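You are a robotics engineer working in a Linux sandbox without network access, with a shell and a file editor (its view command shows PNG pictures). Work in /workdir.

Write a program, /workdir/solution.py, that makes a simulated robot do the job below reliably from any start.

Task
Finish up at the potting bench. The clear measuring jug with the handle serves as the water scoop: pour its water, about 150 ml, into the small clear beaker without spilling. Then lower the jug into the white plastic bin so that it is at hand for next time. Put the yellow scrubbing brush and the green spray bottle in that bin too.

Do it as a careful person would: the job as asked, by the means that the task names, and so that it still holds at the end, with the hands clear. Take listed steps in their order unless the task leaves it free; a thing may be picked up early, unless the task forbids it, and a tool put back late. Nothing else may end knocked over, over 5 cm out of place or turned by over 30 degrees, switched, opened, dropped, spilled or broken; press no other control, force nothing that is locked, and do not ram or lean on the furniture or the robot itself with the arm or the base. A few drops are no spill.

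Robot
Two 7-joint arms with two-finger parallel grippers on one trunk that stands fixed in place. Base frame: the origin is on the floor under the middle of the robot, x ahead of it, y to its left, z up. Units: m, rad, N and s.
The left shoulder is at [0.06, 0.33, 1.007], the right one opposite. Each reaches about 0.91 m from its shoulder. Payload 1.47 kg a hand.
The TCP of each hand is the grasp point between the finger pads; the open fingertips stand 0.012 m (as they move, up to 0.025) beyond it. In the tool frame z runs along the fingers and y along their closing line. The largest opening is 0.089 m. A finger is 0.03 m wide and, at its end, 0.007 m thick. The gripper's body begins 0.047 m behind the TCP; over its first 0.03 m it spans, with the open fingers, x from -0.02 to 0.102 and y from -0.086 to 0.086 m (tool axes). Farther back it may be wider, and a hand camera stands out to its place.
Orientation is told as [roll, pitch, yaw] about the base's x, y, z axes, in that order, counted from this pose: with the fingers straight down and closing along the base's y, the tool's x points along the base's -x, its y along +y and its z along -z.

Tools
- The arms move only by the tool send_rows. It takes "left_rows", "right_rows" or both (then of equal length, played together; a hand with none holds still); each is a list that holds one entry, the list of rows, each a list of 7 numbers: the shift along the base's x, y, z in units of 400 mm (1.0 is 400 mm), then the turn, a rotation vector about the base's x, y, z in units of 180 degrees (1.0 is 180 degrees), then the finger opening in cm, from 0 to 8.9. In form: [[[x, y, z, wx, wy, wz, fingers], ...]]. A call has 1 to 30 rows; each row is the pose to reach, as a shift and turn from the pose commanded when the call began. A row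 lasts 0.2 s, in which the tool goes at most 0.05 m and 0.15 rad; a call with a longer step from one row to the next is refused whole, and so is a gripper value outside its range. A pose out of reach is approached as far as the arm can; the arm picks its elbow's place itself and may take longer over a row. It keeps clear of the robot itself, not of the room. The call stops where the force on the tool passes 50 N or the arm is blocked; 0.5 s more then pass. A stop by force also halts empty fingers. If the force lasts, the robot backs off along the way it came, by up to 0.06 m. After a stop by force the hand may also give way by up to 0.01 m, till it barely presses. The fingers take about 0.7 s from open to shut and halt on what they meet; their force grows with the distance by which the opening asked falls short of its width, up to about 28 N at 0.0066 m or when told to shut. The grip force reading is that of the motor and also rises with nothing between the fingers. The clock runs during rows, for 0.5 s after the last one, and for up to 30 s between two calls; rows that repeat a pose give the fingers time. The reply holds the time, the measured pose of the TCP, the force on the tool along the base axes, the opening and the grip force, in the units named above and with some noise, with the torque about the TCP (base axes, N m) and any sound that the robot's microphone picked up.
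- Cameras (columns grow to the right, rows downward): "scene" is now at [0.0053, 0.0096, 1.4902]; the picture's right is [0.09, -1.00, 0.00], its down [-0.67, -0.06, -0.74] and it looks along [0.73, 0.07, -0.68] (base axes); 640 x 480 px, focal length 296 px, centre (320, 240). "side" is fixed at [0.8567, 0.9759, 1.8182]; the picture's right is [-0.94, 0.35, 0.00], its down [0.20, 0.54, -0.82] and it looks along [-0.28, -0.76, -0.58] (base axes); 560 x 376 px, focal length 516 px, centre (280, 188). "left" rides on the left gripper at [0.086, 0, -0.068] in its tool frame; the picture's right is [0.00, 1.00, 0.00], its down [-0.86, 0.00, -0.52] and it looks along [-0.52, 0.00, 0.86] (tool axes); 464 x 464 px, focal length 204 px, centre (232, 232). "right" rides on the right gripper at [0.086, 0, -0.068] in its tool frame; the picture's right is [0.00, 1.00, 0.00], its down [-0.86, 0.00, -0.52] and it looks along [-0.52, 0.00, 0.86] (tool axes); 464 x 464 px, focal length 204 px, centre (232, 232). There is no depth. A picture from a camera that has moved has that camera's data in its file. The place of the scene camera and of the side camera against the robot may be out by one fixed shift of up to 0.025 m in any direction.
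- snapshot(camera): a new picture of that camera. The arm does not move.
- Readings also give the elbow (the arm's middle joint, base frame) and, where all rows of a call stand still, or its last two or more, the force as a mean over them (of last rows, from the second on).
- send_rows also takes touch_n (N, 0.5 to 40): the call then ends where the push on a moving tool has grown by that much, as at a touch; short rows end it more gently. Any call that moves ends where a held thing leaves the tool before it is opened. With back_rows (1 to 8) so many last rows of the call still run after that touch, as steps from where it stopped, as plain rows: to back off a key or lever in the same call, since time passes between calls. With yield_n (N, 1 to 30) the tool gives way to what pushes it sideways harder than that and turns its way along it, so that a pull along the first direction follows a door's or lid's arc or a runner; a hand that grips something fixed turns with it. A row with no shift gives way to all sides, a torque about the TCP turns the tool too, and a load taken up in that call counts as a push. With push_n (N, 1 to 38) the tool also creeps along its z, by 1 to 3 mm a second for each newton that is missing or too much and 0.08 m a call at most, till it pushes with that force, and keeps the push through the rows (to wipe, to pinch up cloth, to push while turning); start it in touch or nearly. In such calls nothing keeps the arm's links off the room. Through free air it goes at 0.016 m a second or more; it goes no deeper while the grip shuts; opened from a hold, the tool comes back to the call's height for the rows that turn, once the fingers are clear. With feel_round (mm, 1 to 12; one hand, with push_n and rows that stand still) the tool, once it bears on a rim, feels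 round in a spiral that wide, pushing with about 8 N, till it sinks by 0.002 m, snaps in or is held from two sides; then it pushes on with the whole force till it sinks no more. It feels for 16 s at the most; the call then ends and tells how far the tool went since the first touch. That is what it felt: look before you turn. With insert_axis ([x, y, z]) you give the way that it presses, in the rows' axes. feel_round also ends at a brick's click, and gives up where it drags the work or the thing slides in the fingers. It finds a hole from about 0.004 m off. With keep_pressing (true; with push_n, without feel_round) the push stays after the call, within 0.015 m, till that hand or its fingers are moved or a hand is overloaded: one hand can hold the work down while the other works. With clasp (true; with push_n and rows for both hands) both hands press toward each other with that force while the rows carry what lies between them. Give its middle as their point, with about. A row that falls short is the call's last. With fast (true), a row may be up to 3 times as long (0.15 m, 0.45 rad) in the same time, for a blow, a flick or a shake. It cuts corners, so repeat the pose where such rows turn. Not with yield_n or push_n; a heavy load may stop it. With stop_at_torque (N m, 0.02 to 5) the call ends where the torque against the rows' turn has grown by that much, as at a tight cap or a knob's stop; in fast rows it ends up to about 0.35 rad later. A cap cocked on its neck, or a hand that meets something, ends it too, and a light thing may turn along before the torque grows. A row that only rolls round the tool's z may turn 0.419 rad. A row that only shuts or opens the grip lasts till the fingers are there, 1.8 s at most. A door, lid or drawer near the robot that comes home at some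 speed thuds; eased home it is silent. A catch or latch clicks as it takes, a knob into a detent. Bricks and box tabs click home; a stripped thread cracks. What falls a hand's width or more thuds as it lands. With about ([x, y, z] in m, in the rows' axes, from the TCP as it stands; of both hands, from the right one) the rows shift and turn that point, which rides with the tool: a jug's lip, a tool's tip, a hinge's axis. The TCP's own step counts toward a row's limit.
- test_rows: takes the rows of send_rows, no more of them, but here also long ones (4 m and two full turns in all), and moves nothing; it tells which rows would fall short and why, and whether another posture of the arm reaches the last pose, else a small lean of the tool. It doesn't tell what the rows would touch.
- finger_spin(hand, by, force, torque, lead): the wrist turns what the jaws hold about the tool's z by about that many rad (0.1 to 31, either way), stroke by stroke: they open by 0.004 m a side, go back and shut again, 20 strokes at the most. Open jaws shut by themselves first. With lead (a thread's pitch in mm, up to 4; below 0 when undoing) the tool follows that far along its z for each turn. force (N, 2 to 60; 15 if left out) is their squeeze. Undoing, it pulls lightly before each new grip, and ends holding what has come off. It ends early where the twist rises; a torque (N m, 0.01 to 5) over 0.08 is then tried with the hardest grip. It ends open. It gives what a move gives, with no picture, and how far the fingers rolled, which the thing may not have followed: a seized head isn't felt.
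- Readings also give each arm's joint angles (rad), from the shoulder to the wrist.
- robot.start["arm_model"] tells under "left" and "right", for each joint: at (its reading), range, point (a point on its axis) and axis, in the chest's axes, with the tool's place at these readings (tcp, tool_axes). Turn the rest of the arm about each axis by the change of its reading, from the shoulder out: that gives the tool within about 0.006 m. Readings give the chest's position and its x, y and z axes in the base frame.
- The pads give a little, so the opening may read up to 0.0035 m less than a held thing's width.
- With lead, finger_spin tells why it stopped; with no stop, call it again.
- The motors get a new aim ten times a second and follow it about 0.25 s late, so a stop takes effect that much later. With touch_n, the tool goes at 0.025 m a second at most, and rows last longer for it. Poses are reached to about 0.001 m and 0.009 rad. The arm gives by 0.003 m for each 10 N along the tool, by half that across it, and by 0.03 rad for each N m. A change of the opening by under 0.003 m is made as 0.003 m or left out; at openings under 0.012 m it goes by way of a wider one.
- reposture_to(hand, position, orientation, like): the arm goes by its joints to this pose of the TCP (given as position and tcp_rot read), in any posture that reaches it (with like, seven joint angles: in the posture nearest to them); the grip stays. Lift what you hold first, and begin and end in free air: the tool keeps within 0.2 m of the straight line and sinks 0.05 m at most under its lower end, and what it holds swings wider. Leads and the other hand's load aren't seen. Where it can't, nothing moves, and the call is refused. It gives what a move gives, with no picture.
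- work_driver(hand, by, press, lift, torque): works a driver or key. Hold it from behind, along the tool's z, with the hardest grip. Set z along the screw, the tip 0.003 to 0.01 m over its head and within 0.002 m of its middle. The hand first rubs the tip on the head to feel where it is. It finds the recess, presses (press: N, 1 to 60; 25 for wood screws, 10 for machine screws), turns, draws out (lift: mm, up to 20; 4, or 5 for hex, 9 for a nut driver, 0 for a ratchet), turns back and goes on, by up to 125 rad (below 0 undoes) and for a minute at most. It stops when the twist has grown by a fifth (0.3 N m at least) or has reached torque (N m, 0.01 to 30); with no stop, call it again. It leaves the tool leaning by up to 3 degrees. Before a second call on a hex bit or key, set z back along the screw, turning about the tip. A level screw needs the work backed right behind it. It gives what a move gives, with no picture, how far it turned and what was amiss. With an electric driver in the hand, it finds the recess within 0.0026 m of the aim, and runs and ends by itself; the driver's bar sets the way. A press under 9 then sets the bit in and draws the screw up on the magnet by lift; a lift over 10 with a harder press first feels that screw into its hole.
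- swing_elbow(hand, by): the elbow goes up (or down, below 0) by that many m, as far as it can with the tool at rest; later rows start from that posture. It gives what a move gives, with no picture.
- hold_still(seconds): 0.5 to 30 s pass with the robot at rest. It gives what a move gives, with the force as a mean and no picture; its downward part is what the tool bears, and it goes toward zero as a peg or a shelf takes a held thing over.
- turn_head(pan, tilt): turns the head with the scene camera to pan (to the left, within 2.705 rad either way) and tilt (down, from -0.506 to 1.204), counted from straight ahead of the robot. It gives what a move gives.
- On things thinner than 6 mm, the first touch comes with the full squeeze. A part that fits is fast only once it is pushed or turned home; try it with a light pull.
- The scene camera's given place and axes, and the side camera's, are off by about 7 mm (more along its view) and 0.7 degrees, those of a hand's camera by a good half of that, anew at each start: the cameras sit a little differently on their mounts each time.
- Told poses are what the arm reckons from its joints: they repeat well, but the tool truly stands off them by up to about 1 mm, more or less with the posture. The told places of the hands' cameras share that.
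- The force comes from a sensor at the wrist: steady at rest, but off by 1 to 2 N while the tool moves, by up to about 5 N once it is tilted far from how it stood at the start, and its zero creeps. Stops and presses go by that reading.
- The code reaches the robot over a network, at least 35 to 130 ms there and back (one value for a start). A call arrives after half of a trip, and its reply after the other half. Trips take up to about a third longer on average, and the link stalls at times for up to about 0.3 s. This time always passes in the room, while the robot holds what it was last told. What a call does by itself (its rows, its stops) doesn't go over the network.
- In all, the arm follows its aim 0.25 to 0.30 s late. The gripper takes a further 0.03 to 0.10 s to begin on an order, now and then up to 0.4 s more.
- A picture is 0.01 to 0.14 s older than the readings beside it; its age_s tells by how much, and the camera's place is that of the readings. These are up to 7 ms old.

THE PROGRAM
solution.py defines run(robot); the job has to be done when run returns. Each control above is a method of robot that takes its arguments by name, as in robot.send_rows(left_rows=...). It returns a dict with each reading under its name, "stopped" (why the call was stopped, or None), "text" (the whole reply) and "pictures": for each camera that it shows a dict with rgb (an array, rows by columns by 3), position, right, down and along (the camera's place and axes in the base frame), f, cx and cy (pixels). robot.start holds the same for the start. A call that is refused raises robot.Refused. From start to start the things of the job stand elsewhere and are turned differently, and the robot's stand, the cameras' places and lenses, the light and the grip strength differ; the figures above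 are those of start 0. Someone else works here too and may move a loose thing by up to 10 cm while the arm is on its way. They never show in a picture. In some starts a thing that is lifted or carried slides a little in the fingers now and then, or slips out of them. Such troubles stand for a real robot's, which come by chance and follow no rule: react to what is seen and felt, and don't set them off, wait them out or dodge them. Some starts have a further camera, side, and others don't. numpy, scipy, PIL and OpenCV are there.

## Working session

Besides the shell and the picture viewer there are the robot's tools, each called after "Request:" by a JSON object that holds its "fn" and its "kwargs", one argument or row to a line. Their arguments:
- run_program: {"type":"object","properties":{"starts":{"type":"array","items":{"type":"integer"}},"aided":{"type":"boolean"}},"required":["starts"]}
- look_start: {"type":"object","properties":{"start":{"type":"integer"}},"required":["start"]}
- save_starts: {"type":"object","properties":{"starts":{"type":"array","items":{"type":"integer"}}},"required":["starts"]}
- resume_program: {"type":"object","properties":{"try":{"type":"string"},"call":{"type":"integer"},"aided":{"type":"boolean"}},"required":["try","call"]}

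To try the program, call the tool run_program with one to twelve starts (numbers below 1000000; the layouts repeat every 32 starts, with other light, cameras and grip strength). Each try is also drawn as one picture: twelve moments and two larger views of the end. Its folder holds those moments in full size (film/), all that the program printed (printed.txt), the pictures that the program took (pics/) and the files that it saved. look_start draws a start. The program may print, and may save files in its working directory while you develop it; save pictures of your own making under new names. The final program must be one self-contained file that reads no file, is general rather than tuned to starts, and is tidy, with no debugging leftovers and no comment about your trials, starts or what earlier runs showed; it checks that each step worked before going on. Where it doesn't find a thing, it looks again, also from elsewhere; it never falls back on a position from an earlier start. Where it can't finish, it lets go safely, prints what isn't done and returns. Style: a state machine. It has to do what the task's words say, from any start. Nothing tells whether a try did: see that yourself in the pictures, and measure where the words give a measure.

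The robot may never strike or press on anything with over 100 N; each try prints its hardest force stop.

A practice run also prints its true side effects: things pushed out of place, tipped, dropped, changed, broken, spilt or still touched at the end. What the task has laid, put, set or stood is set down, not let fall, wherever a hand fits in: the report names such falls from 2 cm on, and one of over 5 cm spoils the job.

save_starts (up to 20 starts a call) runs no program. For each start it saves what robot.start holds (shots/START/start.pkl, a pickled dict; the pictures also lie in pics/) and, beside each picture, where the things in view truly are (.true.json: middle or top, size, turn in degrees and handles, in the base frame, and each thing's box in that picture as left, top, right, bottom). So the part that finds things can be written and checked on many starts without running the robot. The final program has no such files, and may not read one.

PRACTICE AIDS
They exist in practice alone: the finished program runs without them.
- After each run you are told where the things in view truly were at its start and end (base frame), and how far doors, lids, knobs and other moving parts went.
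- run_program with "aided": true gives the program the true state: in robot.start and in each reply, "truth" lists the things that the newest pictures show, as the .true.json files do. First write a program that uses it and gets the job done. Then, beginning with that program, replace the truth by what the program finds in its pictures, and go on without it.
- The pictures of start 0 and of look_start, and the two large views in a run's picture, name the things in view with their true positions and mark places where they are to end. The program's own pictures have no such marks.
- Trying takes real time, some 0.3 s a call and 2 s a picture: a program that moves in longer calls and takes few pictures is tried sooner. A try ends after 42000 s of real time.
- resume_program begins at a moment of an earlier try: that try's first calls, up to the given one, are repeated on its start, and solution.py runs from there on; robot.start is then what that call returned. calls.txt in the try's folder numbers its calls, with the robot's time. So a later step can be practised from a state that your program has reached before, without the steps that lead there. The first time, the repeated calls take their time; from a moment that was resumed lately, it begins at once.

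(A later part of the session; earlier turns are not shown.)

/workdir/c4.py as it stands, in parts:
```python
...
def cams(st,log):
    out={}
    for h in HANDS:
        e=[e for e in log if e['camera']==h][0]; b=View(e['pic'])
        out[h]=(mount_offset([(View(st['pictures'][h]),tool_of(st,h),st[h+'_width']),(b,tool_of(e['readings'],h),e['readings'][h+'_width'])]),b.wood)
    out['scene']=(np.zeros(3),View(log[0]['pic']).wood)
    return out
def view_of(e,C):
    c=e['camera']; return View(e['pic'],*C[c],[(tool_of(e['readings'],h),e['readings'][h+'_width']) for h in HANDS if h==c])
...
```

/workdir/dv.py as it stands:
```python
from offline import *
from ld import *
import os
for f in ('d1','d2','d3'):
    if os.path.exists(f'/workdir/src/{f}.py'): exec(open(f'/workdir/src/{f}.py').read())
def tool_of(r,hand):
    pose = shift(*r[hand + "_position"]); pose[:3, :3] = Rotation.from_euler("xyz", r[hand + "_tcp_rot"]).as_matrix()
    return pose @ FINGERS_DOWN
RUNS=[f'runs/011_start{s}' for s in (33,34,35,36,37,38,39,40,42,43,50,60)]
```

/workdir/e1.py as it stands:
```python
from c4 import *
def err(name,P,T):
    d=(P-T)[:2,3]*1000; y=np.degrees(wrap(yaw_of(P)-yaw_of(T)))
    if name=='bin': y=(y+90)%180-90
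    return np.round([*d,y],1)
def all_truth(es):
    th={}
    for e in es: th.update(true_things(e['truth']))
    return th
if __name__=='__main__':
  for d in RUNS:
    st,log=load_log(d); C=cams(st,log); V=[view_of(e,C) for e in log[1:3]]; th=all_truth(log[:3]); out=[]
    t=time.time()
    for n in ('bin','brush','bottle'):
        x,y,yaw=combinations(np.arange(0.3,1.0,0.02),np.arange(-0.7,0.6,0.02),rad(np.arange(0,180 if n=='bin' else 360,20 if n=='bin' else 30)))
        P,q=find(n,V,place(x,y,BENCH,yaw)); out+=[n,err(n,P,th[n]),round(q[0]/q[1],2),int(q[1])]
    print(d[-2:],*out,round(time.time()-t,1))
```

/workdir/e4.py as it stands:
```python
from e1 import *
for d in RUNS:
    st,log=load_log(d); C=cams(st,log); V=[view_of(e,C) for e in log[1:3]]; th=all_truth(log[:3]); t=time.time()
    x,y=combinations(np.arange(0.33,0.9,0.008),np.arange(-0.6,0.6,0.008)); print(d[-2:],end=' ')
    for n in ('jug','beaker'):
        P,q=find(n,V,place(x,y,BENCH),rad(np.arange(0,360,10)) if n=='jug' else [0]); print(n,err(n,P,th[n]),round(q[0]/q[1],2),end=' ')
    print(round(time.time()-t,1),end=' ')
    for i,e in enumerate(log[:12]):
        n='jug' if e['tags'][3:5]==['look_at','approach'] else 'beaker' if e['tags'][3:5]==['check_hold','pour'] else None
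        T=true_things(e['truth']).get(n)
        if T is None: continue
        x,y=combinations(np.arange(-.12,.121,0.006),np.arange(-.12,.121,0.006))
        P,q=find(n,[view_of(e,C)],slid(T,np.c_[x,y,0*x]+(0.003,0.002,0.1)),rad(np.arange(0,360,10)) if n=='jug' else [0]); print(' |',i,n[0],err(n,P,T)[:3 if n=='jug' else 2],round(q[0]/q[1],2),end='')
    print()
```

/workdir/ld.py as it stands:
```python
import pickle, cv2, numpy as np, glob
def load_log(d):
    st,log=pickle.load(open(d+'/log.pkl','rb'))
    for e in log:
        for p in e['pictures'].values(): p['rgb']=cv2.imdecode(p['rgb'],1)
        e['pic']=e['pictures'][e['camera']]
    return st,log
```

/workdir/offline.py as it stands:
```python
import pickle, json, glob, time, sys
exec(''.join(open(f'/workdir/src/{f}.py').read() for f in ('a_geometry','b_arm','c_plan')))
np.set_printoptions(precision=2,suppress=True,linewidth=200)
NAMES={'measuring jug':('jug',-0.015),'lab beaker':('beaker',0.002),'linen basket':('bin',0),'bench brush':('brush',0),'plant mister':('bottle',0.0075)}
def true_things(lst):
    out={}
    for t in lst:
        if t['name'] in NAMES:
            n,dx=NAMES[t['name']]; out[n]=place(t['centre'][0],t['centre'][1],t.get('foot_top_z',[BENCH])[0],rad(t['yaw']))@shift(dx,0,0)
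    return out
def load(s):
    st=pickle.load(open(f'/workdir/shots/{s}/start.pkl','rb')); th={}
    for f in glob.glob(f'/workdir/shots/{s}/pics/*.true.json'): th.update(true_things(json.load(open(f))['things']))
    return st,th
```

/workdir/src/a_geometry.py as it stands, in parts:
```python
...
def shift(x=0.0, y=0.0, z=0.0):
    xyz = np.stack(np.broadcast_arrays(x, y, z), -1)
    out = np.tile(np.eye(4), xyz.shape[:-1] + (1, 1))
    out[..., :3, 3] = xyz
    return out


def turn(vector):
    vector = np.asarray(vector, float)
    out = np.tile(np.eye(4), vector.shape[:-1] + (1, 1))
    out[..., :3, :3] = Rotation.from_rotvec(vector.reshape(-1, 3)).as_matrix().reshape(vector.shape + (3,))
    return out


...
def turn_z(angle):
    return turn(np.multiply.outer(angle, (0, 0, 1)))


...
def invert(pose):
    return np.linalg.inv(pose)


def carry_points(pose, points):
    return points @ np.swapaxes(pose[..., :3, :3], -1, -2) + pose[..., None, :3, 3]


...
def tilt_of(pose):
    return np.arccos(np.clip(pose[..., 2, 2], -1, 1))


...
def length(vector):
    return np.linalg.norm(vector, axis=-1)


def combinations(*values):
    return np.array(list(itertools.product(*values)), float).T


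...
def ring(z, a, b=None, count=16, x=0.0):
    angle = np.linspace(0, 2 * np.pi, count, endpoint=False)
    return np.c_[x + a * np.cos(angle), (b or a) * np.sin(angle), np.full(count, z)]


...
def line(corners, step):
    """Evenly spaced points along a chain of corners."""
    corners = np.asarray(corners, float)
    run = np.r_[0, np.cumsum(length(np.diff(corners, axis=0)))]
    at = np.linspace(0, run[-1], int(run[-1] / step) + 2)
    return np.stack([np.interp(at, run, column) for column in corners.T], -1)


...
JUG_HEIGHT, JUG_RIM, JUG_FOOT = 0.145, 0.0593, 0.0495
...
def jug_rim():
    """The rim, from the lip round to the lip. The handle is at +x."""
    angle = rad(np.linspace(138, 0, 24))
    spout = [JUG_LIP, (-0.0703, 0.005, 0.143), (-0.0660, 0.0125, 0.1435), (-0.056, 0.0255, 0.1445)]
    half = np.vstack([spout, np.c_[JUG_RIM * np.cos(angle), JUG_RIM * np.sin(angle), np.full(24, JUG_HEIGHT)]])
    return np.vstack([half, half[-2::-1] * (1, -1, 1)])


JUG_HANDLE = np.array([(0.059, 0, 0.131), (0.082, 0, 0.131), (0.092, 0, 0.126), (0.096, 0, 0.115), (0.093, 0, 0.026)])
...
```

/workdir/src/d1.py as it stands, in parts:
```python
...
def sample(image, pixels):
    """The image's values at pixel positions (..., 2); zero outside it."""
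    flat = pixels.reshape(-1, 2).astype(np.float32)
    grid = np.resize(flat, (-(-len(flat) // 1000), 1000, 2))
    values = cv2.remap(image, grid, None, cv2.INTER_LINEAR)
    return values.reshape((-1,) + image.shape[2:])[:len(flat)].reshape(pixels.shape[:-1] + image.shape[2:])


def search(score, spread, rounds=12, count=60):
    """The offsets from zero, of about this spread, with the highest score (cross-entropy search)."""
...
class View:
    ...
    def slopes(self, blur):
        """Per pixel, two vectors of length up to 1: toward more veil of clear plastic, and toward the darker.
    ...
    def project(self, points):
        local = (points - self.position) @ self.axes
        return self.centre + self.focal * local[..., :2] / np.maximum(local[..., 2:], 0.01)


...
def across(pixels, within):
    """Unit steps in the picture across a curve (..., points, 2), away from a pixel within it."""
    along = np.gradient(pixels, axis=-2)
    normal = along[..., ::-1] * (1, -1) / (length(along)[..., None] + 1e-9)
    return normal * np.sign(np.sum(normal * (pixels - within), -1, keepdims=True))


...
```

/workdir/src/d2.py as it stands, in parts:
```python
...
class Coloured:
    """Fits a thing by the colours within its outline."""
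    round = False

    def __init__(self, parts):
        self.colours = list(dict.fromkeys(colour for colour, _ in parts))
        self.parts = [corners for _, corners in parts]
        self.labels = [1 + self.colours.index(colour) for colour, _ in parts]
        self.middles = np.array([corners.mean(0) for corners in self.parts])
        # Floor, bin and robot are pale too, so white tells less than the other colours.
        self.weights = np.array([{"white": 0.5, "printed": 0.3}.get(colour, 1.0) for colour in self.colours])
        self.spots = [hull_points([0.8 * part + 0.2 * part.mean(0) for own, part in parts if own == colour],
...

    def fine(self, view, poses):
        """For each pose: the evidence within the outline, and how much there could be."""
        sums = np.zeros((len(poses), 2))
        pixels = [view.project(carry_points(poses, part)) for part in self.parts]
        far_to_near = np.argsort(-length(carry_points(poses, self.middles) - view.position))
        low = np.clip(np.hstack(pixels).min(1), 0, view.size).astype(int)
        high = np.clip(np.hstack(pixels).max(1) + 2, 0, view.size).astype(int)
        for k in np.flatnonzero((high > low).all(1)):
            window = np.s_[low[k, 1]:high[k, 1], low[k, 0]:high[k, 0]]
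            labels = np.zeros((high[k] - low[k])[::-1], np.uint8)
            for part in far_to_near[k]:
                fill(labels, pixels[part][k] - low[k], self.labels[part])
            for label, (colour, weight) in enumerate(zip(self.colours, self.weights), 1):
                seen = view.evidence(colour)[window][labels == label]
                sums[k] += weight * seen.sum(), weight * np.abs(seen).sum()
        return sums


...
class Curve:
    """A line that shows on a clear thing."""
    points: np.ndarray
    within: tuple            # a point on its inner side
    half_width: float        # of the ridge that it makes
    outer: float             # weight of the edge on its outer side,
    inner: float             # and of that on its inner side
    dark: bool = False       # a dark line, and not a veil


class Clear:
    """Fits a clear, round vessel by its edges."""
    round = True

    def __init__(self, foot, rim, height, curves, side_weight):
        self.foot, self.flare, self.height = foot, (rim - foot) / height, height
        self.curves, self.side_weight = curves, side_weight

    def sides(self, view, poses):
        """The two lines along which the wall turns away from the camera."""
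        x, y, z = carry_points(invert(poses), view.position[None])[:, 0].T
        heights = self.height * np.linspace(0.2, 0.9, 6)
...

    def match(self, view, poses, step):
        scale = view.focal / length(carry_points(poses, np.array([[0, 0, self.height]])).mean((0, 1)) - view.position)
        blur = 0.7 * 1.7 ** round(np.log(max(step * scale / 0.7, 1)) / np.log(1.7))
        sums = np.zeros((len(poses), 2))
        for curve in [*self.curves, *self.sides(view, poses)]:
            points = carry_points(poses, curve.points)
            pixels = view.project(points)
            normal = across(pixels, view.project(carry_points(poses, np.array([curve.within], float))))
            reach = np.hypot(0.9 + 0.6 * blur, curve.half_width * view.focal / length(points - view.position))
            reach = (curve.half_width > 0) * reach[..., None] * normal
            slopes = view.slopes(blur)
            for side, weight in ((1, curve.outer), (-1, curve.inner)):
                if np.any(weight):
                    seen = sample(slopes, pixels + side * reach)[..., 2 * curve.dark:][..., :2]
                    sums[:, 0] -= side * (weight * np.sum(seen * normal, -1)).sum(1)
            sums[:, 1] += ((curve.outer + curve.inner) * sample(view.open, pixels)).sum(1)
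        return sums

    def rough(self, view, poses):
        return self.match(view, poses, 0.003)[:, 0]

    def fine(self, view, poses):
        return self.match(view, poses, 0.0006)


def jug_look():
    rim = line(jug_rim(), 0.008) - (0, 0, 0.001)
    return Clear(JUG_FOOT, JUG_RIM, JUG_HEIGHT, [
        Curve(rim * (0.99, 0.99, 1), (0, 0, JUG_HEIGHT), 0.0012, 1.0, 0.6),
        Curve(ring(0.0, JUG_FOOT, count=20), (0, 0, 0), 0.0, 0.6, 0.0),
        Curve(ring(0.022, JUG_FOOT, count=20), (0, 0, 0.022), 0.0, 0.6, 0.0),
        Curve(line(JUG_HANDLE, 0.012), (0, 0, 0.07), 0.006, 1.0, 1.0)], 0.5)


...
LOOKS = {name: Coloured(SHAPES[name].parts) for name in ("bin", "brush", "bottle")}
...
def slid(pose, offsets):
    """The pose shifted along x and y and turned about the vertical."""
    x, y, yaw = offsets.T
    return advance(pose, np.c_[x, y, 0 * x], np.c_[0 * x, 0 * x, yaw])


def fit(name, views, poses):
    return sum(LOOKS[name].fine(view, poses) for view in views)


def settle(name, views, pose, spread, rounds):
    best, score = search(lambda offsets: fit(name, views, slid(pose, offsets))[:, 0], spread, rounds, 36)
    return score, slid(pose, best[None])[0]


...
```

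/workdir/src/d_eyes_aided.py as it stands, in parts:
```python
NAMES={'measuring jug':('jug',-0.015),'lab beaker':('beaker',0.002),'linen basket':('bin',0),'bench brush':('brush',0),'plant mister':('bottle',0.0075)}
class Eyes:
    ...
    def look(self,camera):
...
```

```bash
cd /workdir && export OMP_NUM_THREADS=1 && python3 - <<'E'
s=open('src/d2.py').read()
s=s.replace("""    dark: bool = False       # a dark line, and not a veil
""","""    dark: bool = False       # a dark line, and not a veil
    breadth: float = 0.0     # of a flat strap, along y
""")
s=s.replace("""            reach = (curve.half_width > 0) * reach[..., None] * normal
""","""            if curve.breadth:
                edge = view.project(carry_points(poses, curve.points + (0, curve.breadth / 2, 0)))
                reach = np.maximum(reach, np.abs(np.sum((edge - pixels) * normal, -1)))
            reach = (curve.half_width > 0) * reach[..., None] * normal
""")
s=s.replace("Curve(line(JUG_HANDLE, 0.012), (0, 0, 0.07), 0.006, 1.0, 1.0)]","Curve(line(JUG_HANDLE, 0.01), (0, 0, 0.07), 0.004, 1.0, 1.0, breadth=0.02)]")
s=s.replace("""    def fine(self, view, poses):
        return self.match(view, poses, 0.0006)
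""","")
s=s.replace("""    def match(self, view, poses, step):""","""    def fine(self, view, poses, step=0.0006):""").replace("self.match(view, poses, 0.003)","self.fine(view, poses, 0.003)")
s=s.replace("""    def fine(self, view, poses):
        \"\"\"For each""","""    def fine(self, view, poses, step=None):
        \"\"\"For each""")
s=s.replace("""def fit(name, views, poses):
    return sum(LOOKS[name].fine(view, poses) for view in views)""","""def fit(name, views, poses, step=0.0006):
    return sum(LOOKS[name].fine(view, poses, step) for view in views)""")
s+='''

def slipped(name, hold, offsets):
    """Holds that differ from this one by slides between the pads, a pivot on them, and a little play."""
    sideways, down, pivot, gap, roll, swivel = offsets.T
    holds = shift(z=-down) @ hold if name != "jug" else turn_z(sideways / JUG_RIM) @ shift(z=-down) @ hold
    if name != "jug":
        holds = shift(*np.outer(np.cross(hold[:3, 1], (0, 0, 1)), sideways)) @ holds
    return holds @ shift(y=gap) @ turn(np.c_[roll, pivot, swivel])


def measure_hold(name, views, tool, hold):
    play = np.array([0.008, 0.012, 0.15, 0.001, 0.02, 0.02])
    worth = 0.01 * fit(name, views, (tool @ invert(hold))[None])[0, 1]

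    def score(offsets, step):
        return (fit(name, views, tool @ invert(slipped(name, hold, offsets)), step)[:, 0]
                - worth * np.sum((offsets / play) ** 2, 1))

    def close_in(offsets, spread, step, rounds):
        return offsets + search(lambda more: score(offsets + more, step), spread * play, rounds, LOOKS[name].tries)[0]

    near = np.zeros(6)
    far = close_in(close_in(near, 1.0, 0.003, 6), 0.3, 0.0012, 6)
    tries = np.array([close_in(offsets, 0.15, 0.0006, 10) for offsets in (near, far)])
    best = tries[np.argmax(score(tries, 0.0006))]
    hold = slipped(name, hold, best[None])[0]
    return hold, fit(name, views, (tool @ invert(hold))[None])[0]
'''
s=s.replace("    round = False\n","    round, tries = False, 40\n").replace("    round = True\n","    round, tries = True, 200\n")
open('src/d2.py','w').write(s)
E
cat > e6.py <<'E'
from e1 import *
import sys
TN={v[0]:k for k,v in NAMES.items()}
CEN={'jug':(0.015,0,0.0725),'brush':(0,0,0.042),'bottle':(-0.0075,0,0.1125)}; HAN={'jug':(0.0955,0,0.08),'brush':(-0.0098,0,0.075)}
def errs(n,P,t):
    o=[np.round((carry_points(P,np.array([CEN[n]]))[0]-t['centre'])*1000).astype(int)]
    if n in HAN: o.append(np.round((carry_points(P,np.array([HAN[n]]))[0]-t['handles'][0])*1000).astype(int))
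    return np.hstack(o+[round(np.degrees(tilt_of(P)))-t['tilt']])
if __name__=='__main__':
  name=sys.argv[1]
  for d in RUNS:
    st,log=load_log(d); C=cams(st,log); hold=None; out=[]
    for i,e in enumerate(log):
        E=e['errand']
        if not E or E['hold'] is None: hold=None; continue
        if E['name']!=name or e['tags'][3]!='check_hold': continue
        if hold is None: hold=E['grip']
        tool=tool_of(e['readings'],E['hand']); V=[view_of(e,C)]; t0=time.time()
        if len(sys.argv)>2 and i+2<len(log) and log[i+1]['camera']=='scene' and e['tags'][4]=='bring': V.append(view_of(log[i+2],C))
        t=[t for t in e['truth'] if t['name']==TN[name]]
        if not t: continue
        hold,q=measure_hold(name,V,tool,hold)
        a,b=errs(name,tool@invert(E['grip']),t[0]),errs(name,tool@invert(hold),t[0])
        out.append(f"{i}{e['tags'][4][:2]} {np.abs(a[:-1]).max()}/{a[-1]}>{np.abs(b[:-1]).max()}/{b[-1]} q{q[0]/q[1]:.2f}")
    print(d[-2:],' | '.join(out),round(time.time()-t0,1))
E
python3 e4.py | cut -c1-130; python3 e6.py jug
```

```text
33 jug [ 1.7 -0.7  1.3] 0.58 beaker [  1.8  -0.1 132.2] 0.64 1.0  | 3 j [ 1.  -0.  -1.3] 0.79 | 4 j [ 1.4  0.  -0.4] 0.71 | 9 b [0
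34 jug [0.4 1.2 1. ] 0.64 beaker [-2.2  0.9 73.9] 0.56 1.0  | 3 j [-0.1  0.3  0.1] 0.83 | 4 j [ 0.   0.2 -0.2] 0.74 | 9 b [-1.3 -0
35 jug [-0.  -0.8  0.7] 0.52 beaker [-1.6  0.2  3.2] 0.49 1.1  | 3 j [ 0.4 -0.5  0.6] 0.83 | 4 j [ 0.5 -0.2  0. ] 0.77 | 9 b [-0.4
36 jug [ 0.5 -5.1  1. ] 0.45 beaker [  -1.6   -3.7 -101.3] 0.49 1.0  | 3 j [-1.4 -0.5 -0.5] 0.84 | 4 j [-0.8 -0.8  0.6] 0.87 | 9 b
37 jug [-0.4 -1.4  1.3] 0.41 beaker [ -0.6  -2.5 -16.9] 0.5 1.0  | 3 j [-0.6 -1.1  1.7] 0.63 | 4 j [-1.  -0.3  1.5] 0.62 | 9 b [ 0
38 jug [ 0.5 -1.3  0.8] 0.48 beaker [ -1.5  -0.3 -54. ] 0.48 1.1  | 3 j [ 0.5  0.8 -0.5] 0.78 | 4 j [0.8 0.9 0.5] 0.72 | 9 b [0.8 
39 jug [-165.3  316.6  -81.7] 0.18 beaker [ -0.4  -1.4 154.8] 0.46 1.0  | 3 j [ 0.5 -0.9 -0.4] 0.8 | 4 j [ 0.5 -0.8  0.3] 0.76 | 9
40 jug [-1.3  3.3 -3. ] 0.4 beaker [-0.4  1.1 96.3] 0.51 1.0  | 3 j [0.5 1.9 1.8] 0.68 | 4 j [1.  1.2 0.9] 0.64 | 9 b [1.5 0. ] 0.
42 jug [3.3 0.5 1.3] 0.34 beaker [ 0.6  3.8 60.4] 0.46 0.9  | 3 j [-1.1 -0.4  2.1] 0.7 | 4 j [-0.8 -0.2  0.5] 0.66
43 jug [ 2.2  0.6 -2. ] 0.41 beaker [  1.1  -0.1 153.8] 0.48 0.9  | 3 j [-0.1  0.1  0.1] 0.79 | 4 j [-0.5 -0.3 -1.6] 0.62 | 9 b [-
50 jug [1.2 0.9 3.8] 0.43 beaker [ -1.6   0.7 175. ] 0.44 0.9  | 3 j [1.8 0.3 1.8] 0.77 | 4 j [1.4 0.4 0.3] 0.79 | 9 b [ 0.3 -2.2]
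60 jug [-0.5 -1.2  2.4] 0.41 beaker [  2.2   1.3 151.8] 0.39 0.9  | 3 j [0.3 0.6 1.9] 0.58 | 4 j [-0.2  0.   0.4] 0.6 | 9 b [ 0.5 
33 5ta 3/-1>1/0 q0.70 | 6ta 2/-1>1/0 q0.78 | 9po 11/2>3/-2 q0.45 | 10po 9/2>3/-1 q0.39 | 11po 14/4>4/0 q0.38 | 12br 18/-7>4/0 q0.53 | 16se 18/-7>4/0 q0.54 0.2
34 5ta 2/-2>2/-1 q0.75 | 6ta 2/-2>2/0 q0.78 | 9po 3/1>6/2 q0.43 | 10po 11/5>2/0 q0.34 | 11po 11/5>3/0 q0.50 | 12br 9/-6>5/0 q0.28 | 16se 9/-6>3/0 q0.26 0.2
35 5ta 1/-1>1/1 q0.58 | 6ta 1/-2>4/0 q0.61 | 9po 1/0>7/2 q0.35 | 10po 1/0>33/-10 q0.35 | 11po 1/1>38/-9 q0.27 | 12br 18/-8>11/4 q0.24 | 16se 17/-9>6/-2 q0.33 0.3
36 5ta 2/-1>2/0 q0.70 | 6ta 2/-2>2/0 q0.68 | 9po 2/0>3/-1 q0.58 | 10po 2/0>3/-2 q0.46 | 11po 2/0>2/0 q0.49 | 12br 2/-1>2/2 q0.24 | 16se 3/-2>2/1 q0.18 | 23ta 3/-1>2/-1 q0.32 | 24ta 2/-2>3/-1 q0.35 | 25br 2/-2>4/0 q0.27 | 29se 2/-2>3/0 q0.19 0.3
37 5ta 2/-1>1/0 q0.71 | 6ta 2/-1>2/0 q0.74 | 9po 2/0>9/-3 q0.59 | 10po 2/0>6/-2 q0.45 | 11po 2/0>9/-3 q0.49 | 12br 2/-2>14/5 q0.32 | 16se 2/-2>12/4 q0.26 0.3
38 5ta 2/0>1/0 q0.64 | 6ta 2/-1>1/1 q0.67 | 9po 1/-1>3/-1 q0.46 | 10po 2/0>6/-2 q0.38 | 11po 2/0>6/-2 q0.37 | 12br 2/-2>6/3 q0.29 | 16se 2/-2>7/2 q0.32 0.3
39 5ta 2/-1>2/1 q0.78 | 6ta 2/-1>3/1 q0.80 | 9po 2/0>1/0 q0.78 | 10po 12/4>2/-1 q0.67 | 11po 11/4>3/0 q0.73 | 12br 12/-5>3/2 q0.53 | 16se 10/-5>4/1 q0.45 0.3
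40 5ta 1/-1>4/1 q0.63 | 6ta 21/-1>4/0 q0.74 | 9po 20/0>6/1 q0.63 | 10po 82/16>38/5 q0.33 | 11po 91/2>41/-15 q0.37 0.3
42 5ta 1/-1>3/0 q0.67 | 6ta 1/-1>3/0 q0.67 | 7br 2/-1>4/0 q0.59 | 11se 2/-2>2/0 q0.59 | 18ta 1/0>4/0 q0.65 | 19ta 1/-2>3/-1 q0.58 | 22po 2/0>7/-1 q0.34 | 23po 1/0>7/1 q0.30 | 24po 8/5>29/-5 q0.29 | 25br 7/-6>26/7 q0.19 | 29se 7/-4>22/7 q0.18 0.3
43 5ta 1/0>3/-1 q0.68 | 6ta 1/-2>2/-1 q0.63 | 9po 2/2>5/-1 q0.53 | 10po 2/1>3/0 q0.39 | 11po 2/2>4/2 q0.55 | 12br 3/-2>2/-1 q0.31 | 16se 2/-2>4/-1 q0.26 0.3
50 5ta 2/-2>3/-1 q0.72 | 6ta 2/-2>2/0 q0.78 | 9po 3/1>8/-3 q0.43 | 10po 2/1>25/-10 q0.41 | 11po 2/1>26/-10 q0.38 | 12br 1/-3>26/12 q0.27 | 16se 1/-2>25/11 q0.22 0.2
60 5ta 2/-1>6/0 q0.60 | 6ta 1/-2>6/-1 q0.57 | 9po 22/3>3/0 q0.70 | 10po 19/3>3/1 q0.54 | 11po 22/3>2/-1 q0.72 | 12br 29/-6>3/0 q0.56 | 16se 29/-5>12/-4 q0.18 0.2
```

```bash
cd /workdir && export OMP_NUM_THREADS=1 && cat > g2.py <<'E'
from e1 import *
import dv
np.set_printoptions(precision=1,suppress=True,linewidth=220)
# residual offsets of the rim's two edges, per rim point, in mm across the line of sight
D=[]
rim=line(jug_rim(),0.008)
for d in RUNS:
    st,log=load_log(d); C=cams(st,log)
    for i,e in enumerate(log[:7]):
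        if i not in (3,4,5): continue
        v=view_of(e,C); T=true_things(e['truth'])['jug']
        D.append((i,v,settle('jug',[v],T,(0.001,0.001,0.02),6)[1]))
def total(look,sel,resettle=False):
    out=0
    for i,v,T in D:
        if i in sel:
            P=slid(T,combinations((-.0007,0,.0007),(-.0007,0,.0007),(-.02,0,.02)).T); q=look.fine(v,P); out+=(q[:,0]/q[:,1]).max()
    return round(100*out/sum(i in sel for i,_,_ in D),1)
def mk(*c): return Clear(JUG_FOOT,JUG_RIM,JUG_HEIGHT,list(c),0.0)
for sc in (0.98,0.99,1.0,1.01):
    print('rim',sc,[[total(mk(Curve(rim*(sc,sc,1)+(0,0,dz),(0,0,JUG_HEIGHT),0.0012,1.0,0.6)),s) for s in ((3,),(4,),(5,))] for dz in (-0.003,-0.002,-0.001,0,0.001)])
for hw in (0.0008,0.0012,0.0016,0.002):
    print('hw',hw,[[total(mk(Curve(rim*(.99,.99,1)+(0,0,-.001),(0,0,JUG_HEIGHT),hw,*w)),s) for s in ((3,),(4,),(5,))] for w in ((1,0),(1e-9,1))])
for r in (0.046,0.047,0.048,0.049,0.050,0.051):
    print('ring',r,[total(mk(Curve(ring(z,r,count=30),(0,0,z),0,1.0,0)),(3,4,5)) for z in (0,0.005,0.01,0.015,0.02,0.025,0.03)])
# per point
for k in range(len(rim)//2+1):
    acc=[]
    for i,v,T in D:
        if i!=5: continue
        P=carry_points(T,rim*(.99,.99,1)+(0,0,-.001)); px=v.project(P); nm=across(px,v.project(carry_points(T,np.array([[0,0,0.145]])))); 
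        for j in (k,len(rim)-1-k):
            sc=v.focal/length(P[j]-v.position); o=np.arange(-4,4.1,0.5)*1e-3*sc; S=px[j]+o[:,None]*nm[j]
            if sample(v.open,S).min()>0.99: acc.append(-sample(v.slopes(0.7),S)[:,:2]@nm[j])
    if len(acc)>3: print(k,np.round(rim[k]*1000),len(acc),np.round(np.mean(acc,0)*10).astype(int))
E
python3 g2.py
```

```text
rim 0.98 [[np.float64(49.1), np.float64(25.3), np.float64(29.4)], [np.float64(61.1), np.float64(36.0), np.float64(41.1)], [np.float64(71.0), np.float64(53.6), np.float64(49.2)], [np.float64(78.3), np.float64(70.7), np.float64(50.9)], [np.float64(83.2), np.float64(81.9), np.float64(48.3)]]
rim 0.99 [[np.float64(72.1), np.float64(43.5), np.float64(39.2)], [np.float64(78.9), np.float64(62.8), np.float64(46.9)], [np.float64(84.4), np.float64(78.0), np.float64(50.3)], [np.float64(85.4), np.float64(83.6), np.float64(50.8)], [np.float64(85.4), np.float64(83.6), np.float64(42.3)]]
rim 1.0 [[np.float64(84.3), np.float64(70.4), np.float64(43.4)], [np.float64(85.4), np.float64(81.9), np.float64(49.3)], [np.float64(85.1), np.float64(85.0), np.float64(51.4)], [np.float64(81.7), np.float64(81.6), np.float64(45.6)], [np.float64(75.6), np.float64(69.1), np.float64(29.6)]]
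rim 1.01 [[np.float64(84.7), np.float64(83.2), np.float64(45.2)], [np.float64(81.0), np.float64(83.9), np.float64(49.9)], [np.float64(75.1), np.float64(77.9), np.float64(47.0)], [np.float64(66.9), np.float64(63.5), np.float64(32.4)], [np.float64(55.2), np.float64(43.9), np.float64(17.3)]]
hw 0.0008 [[np.float64(92.6), np.float64(80.6), np.float64(50.7)], [np.float64(69.2), np.float64(67.6), np.float64(53.3)]]
hw 0.0012 [[np.float64(95.5), np.float64(89.5), np.float64(51.7)], [np.float64(67.4), np.float64(64.1), np.float64(52.0)]]
hw 0.0016 [[np.float64(96.5), np.float64(93.6), np.float64(51.7)], [np.float64(64.0), np.float64(58.6), np.float64(51.2)]]
hw 0.002 [[np.float64(95.3), np.float64(94.1), np.float64(53.1)], [np.float64(59.3), np.float64(51.1), np.float64(50.3)]]
ring 0.046 [np.float64(10.8), np.float64(6.6), np.float64(6.1), np.float64(11.5), np.float64(20.9), np.float64(39.2), np.float64(56.1)]
ring 0.047 [np.float64(19.3), np.float64(17.8), np.float64(21.6), np.float64(28.4), np.float64(41.5), np.float64(58.7), np.float64(70.1)]
ring 0.048 [np.float64(27.8), np.float64(30.0), np.float64(35.6), np.float64(43.6), np.float64(59.4), np.float64(74.3), np.float64(81.1)]
ring 0.049 [np.float64(35.1), np.float64(40.1), np.float64(45.5), np.float64(56.5), np.float64(71.5), np.float64(82.3), np.float64(85.5)]
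ring 0.05 [np.float64(41.4), np.float64(46.2), np.float64(53.8), np.float64(67.2), np.float64(80.2), np.float64(87.2), np.float64(84.2)]
ring 0.051 [np.float64(45.4), np.float64(50.9), np.float64(63.0), np.float64(76.1), np.float64(84.8), np.float64(87.1), np.float64(76.6)]
0 [-72.   0. 143.] 22 [ 0 -2 -4 -6 -7 -7 -5  0  4  6  7  7  6  5  3  1  0]
1 [-69.   7. 143.] 22 [ 1  1  0 -1 -4 -6 -8 -7 -3  3  7  8  8  7  5  4  2]
2 [-65.  14. 144.] 23 [ 0  0  0  0 -3 -6 -6 -6 -2  3  7  8  7  7  5  4  2]
3 [-60.  21. 144.] 23 [ 2  1  0 -3 -6 -7 -5 -2  3  7  8  6  5  4  3  2  1]
4 [-55.  27. 145.] 22 [-1 -2 -4 -6 -7 -5 -2  1  4  7  7  6  5  4  2  1  0]
5 [-50.  33. 145.] 22 [-1 -2 -4 -5 -6 -6 -4  0  2  4  7  7  6  4  3  1  0]
6 [-45.  39. 145.] 22 [-1 -1 -2 -4 -6 -6 -4 -1  3  4  5  7  7  5  4  3  2]
7 [-39.  45. 145.] 21 [-1 -1 -2 -3 -5 -6 -5 -3  1  3  4  6  7  7  5  3  2]
8 [-33.  49. 145.] 16 [-1 -2 -3 -4 -5 -6 -7 -5 -2  3  5  7  7  7  6  4  2]
9 [-26.  53. 145.] 13 [ 0  0 -1 -2 -4 -6 -7 -6 -3  0  3  5  7  7  6  5  4]
10 [-18.  56. 145.] 11 [ 0 -1 -2 -2 -3 -5 -6 -5 -3 -1  1  3  5  5  5  5  5]
11 [-11.  58. 145.] 12 [ 0 -1 -1 -1 -3 -4 -5 -4 -3 -3 -3 -1  2  4  5  6  6]
12 [ -3.  59. 145.] 7 [-1  0 -1 -1 -2 -4 -4 -4 -3 -4 -3 -1  1  3  3  4  4]
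13 [  5.  59. 145.] 5 [-1 -1 -1 -2 -3 -4 -5 -4 -1  0  1  2  2  1  0  0  1]
14 [ 13.  58. 145.] 4 [-4 -4 -5 -6 -7 -7 -7 -5  0  5  6  6  6  4  1 -2 -4]
16 [ 28.  52. 145.] 4 [-1 -1 -1 -2 -4 -5 -4 -2  2  4  6  6  6  5  3  1  0]
17 [ 35.  48. 145.] 4 [-3 -4 -4 -3 -3 -3 -2  1  3  4  5  5  6  6  4  2  1]
18 [ 41.  43. 145.] 5 [-1 -2 -4 -5 -5 -6 -5 -3 -1  1  1  2  3  2  1  1  1]
19 [ 46.  37. 145.] 5 [-1 -2 -3 -3 -4 -4 -4 -1  0  0  0  0  0  2  1  0 -1]
```

```bash
cd /workdir && export OMP_NUM_THREADS=1 && python3 - <<'E'
from ld import *
for s in (38,40):
    st,log=load_log(f'runs/011_start{s}')
    for i,e in enumerate(log):
        for t in e['truth']:
            if t.get('tilt',0)>60 and e['tags'][3]=='survey': print(s,i,e['camera'],t)
E
```

```text
38 42 scene {'name': 'plant mister', 'centre': [0.52, 0.065, 0.922], 'size': [0.099, 0.052, 0.225], 'yaw': -69.0, 'tilt': 95, 'foot_top_z': [0.886, 0.959]}
38 43 left {'name': 'plant mister', 'centre': [0.52, 0.065, 0.922], 'size': [0.099, 0.052, 0.225], 'yaw': -69.0, 'tilt': 95, 'foot_top_z': [0.886, 0.959]}
38 44 right {'name': 'plant mister', 'centre': [0.52, 0.065, 0.922], 'size': [0.099, 0.052, 0.225], 'yaw': -69.0, 'tilt': 95, 'foot_top_z': [0.886, 0.959]}
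40 16 scene {'name': 'measuring jug', 'centre': [0.625, 0.066, 0.948], 'size': [0.173, 0.12, 0.145], 'yaw': 155.0, 'tilt': 86, 'foot_top_z': [0.851, 1.046], 'handles': [[0.562, 0.102, 0.913]]}
40 17 left {'name': 'measuring jug', 'centre': [0.625, 0.066, 0.948], 'size': [0.173, 0.12, 0.145], 'yaw': 155.0, 'tilt': 86, 'foot_top_z': [0.851, 1.046], 'handles': [[0.562, 0.102, 0.913]]}
40 18 right {'name': 'measuring jug', 'centre': [0.625, 0.066, 0.948], 'size': [0.173, 0.12, 0.145], 'yaw': 155.0, 'tilt': 86, 'foot_top_z': [0.851, 1.046], 'handles': [[0.562, 0.102, 0.913]]}
40 29 scene {'name': 'measuring jug', 'centre': [0.625, 0.066, 0.948], 'size': [0.173, 0.12, 0.145], 'yaw': 155.0, 'tilt': 86, 'foot_top_z': [0.851, 1.046], 'handles': [[0.562, 0.102, 0.913]]}
40 30 left {'name': 'measuring jug', 'centre': [0.625, 0.066, 0.948], 'size': [0.173, 0.12, 0.145], 'yaw': 155.0, 'tilt': 86, 'foot_top_z': [0.851, 1.046], 'handles': [[0.562, 0.102, 0.913]]}
40 31 right {'name': 'measuring jug', 'centre': [0.625, 0.066, 0.948], 'size': [0.173, 0.12, 0.145], 'yaw': 155.0, 'tilt': 86, 'foot_top_z': [0.851, 1.046], 'handles': [[0.562, 0.102, 0.913]]}
40 42 scene {'name': 'measuring jug', 'centre': [0.625, 0.066, 0.948], 'size': [0.173, 0.12, 0.145], 'yaw': 155.0, 'tilt': 86, 'foot_top_z': [0.851, 1.046], 'handles': [[0.562, 0.102, 0.913]]}
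40 43 left {'name': 'measuring jug', 'centre': [0.625, 0.066, 0.948], 'size': [0.173, 0.12, 0.145], 'yaw': 155.0, 'tilt': 86, 'foot_top_z': [0.851, 1.046], 'handles': [[0.562, 0.102, 0.913]]}
40 44 right {'name': 'measuring jug', 'centre': [0.625, 0.066, 0.948], 'size': [0.173, 0.12, 0.145], 'yaw': 155.0, 'tilt': 86, 'foot_top_z': [0.851, 1.046], 'handles': [[0.562, 0.102, 0.913]]}
```

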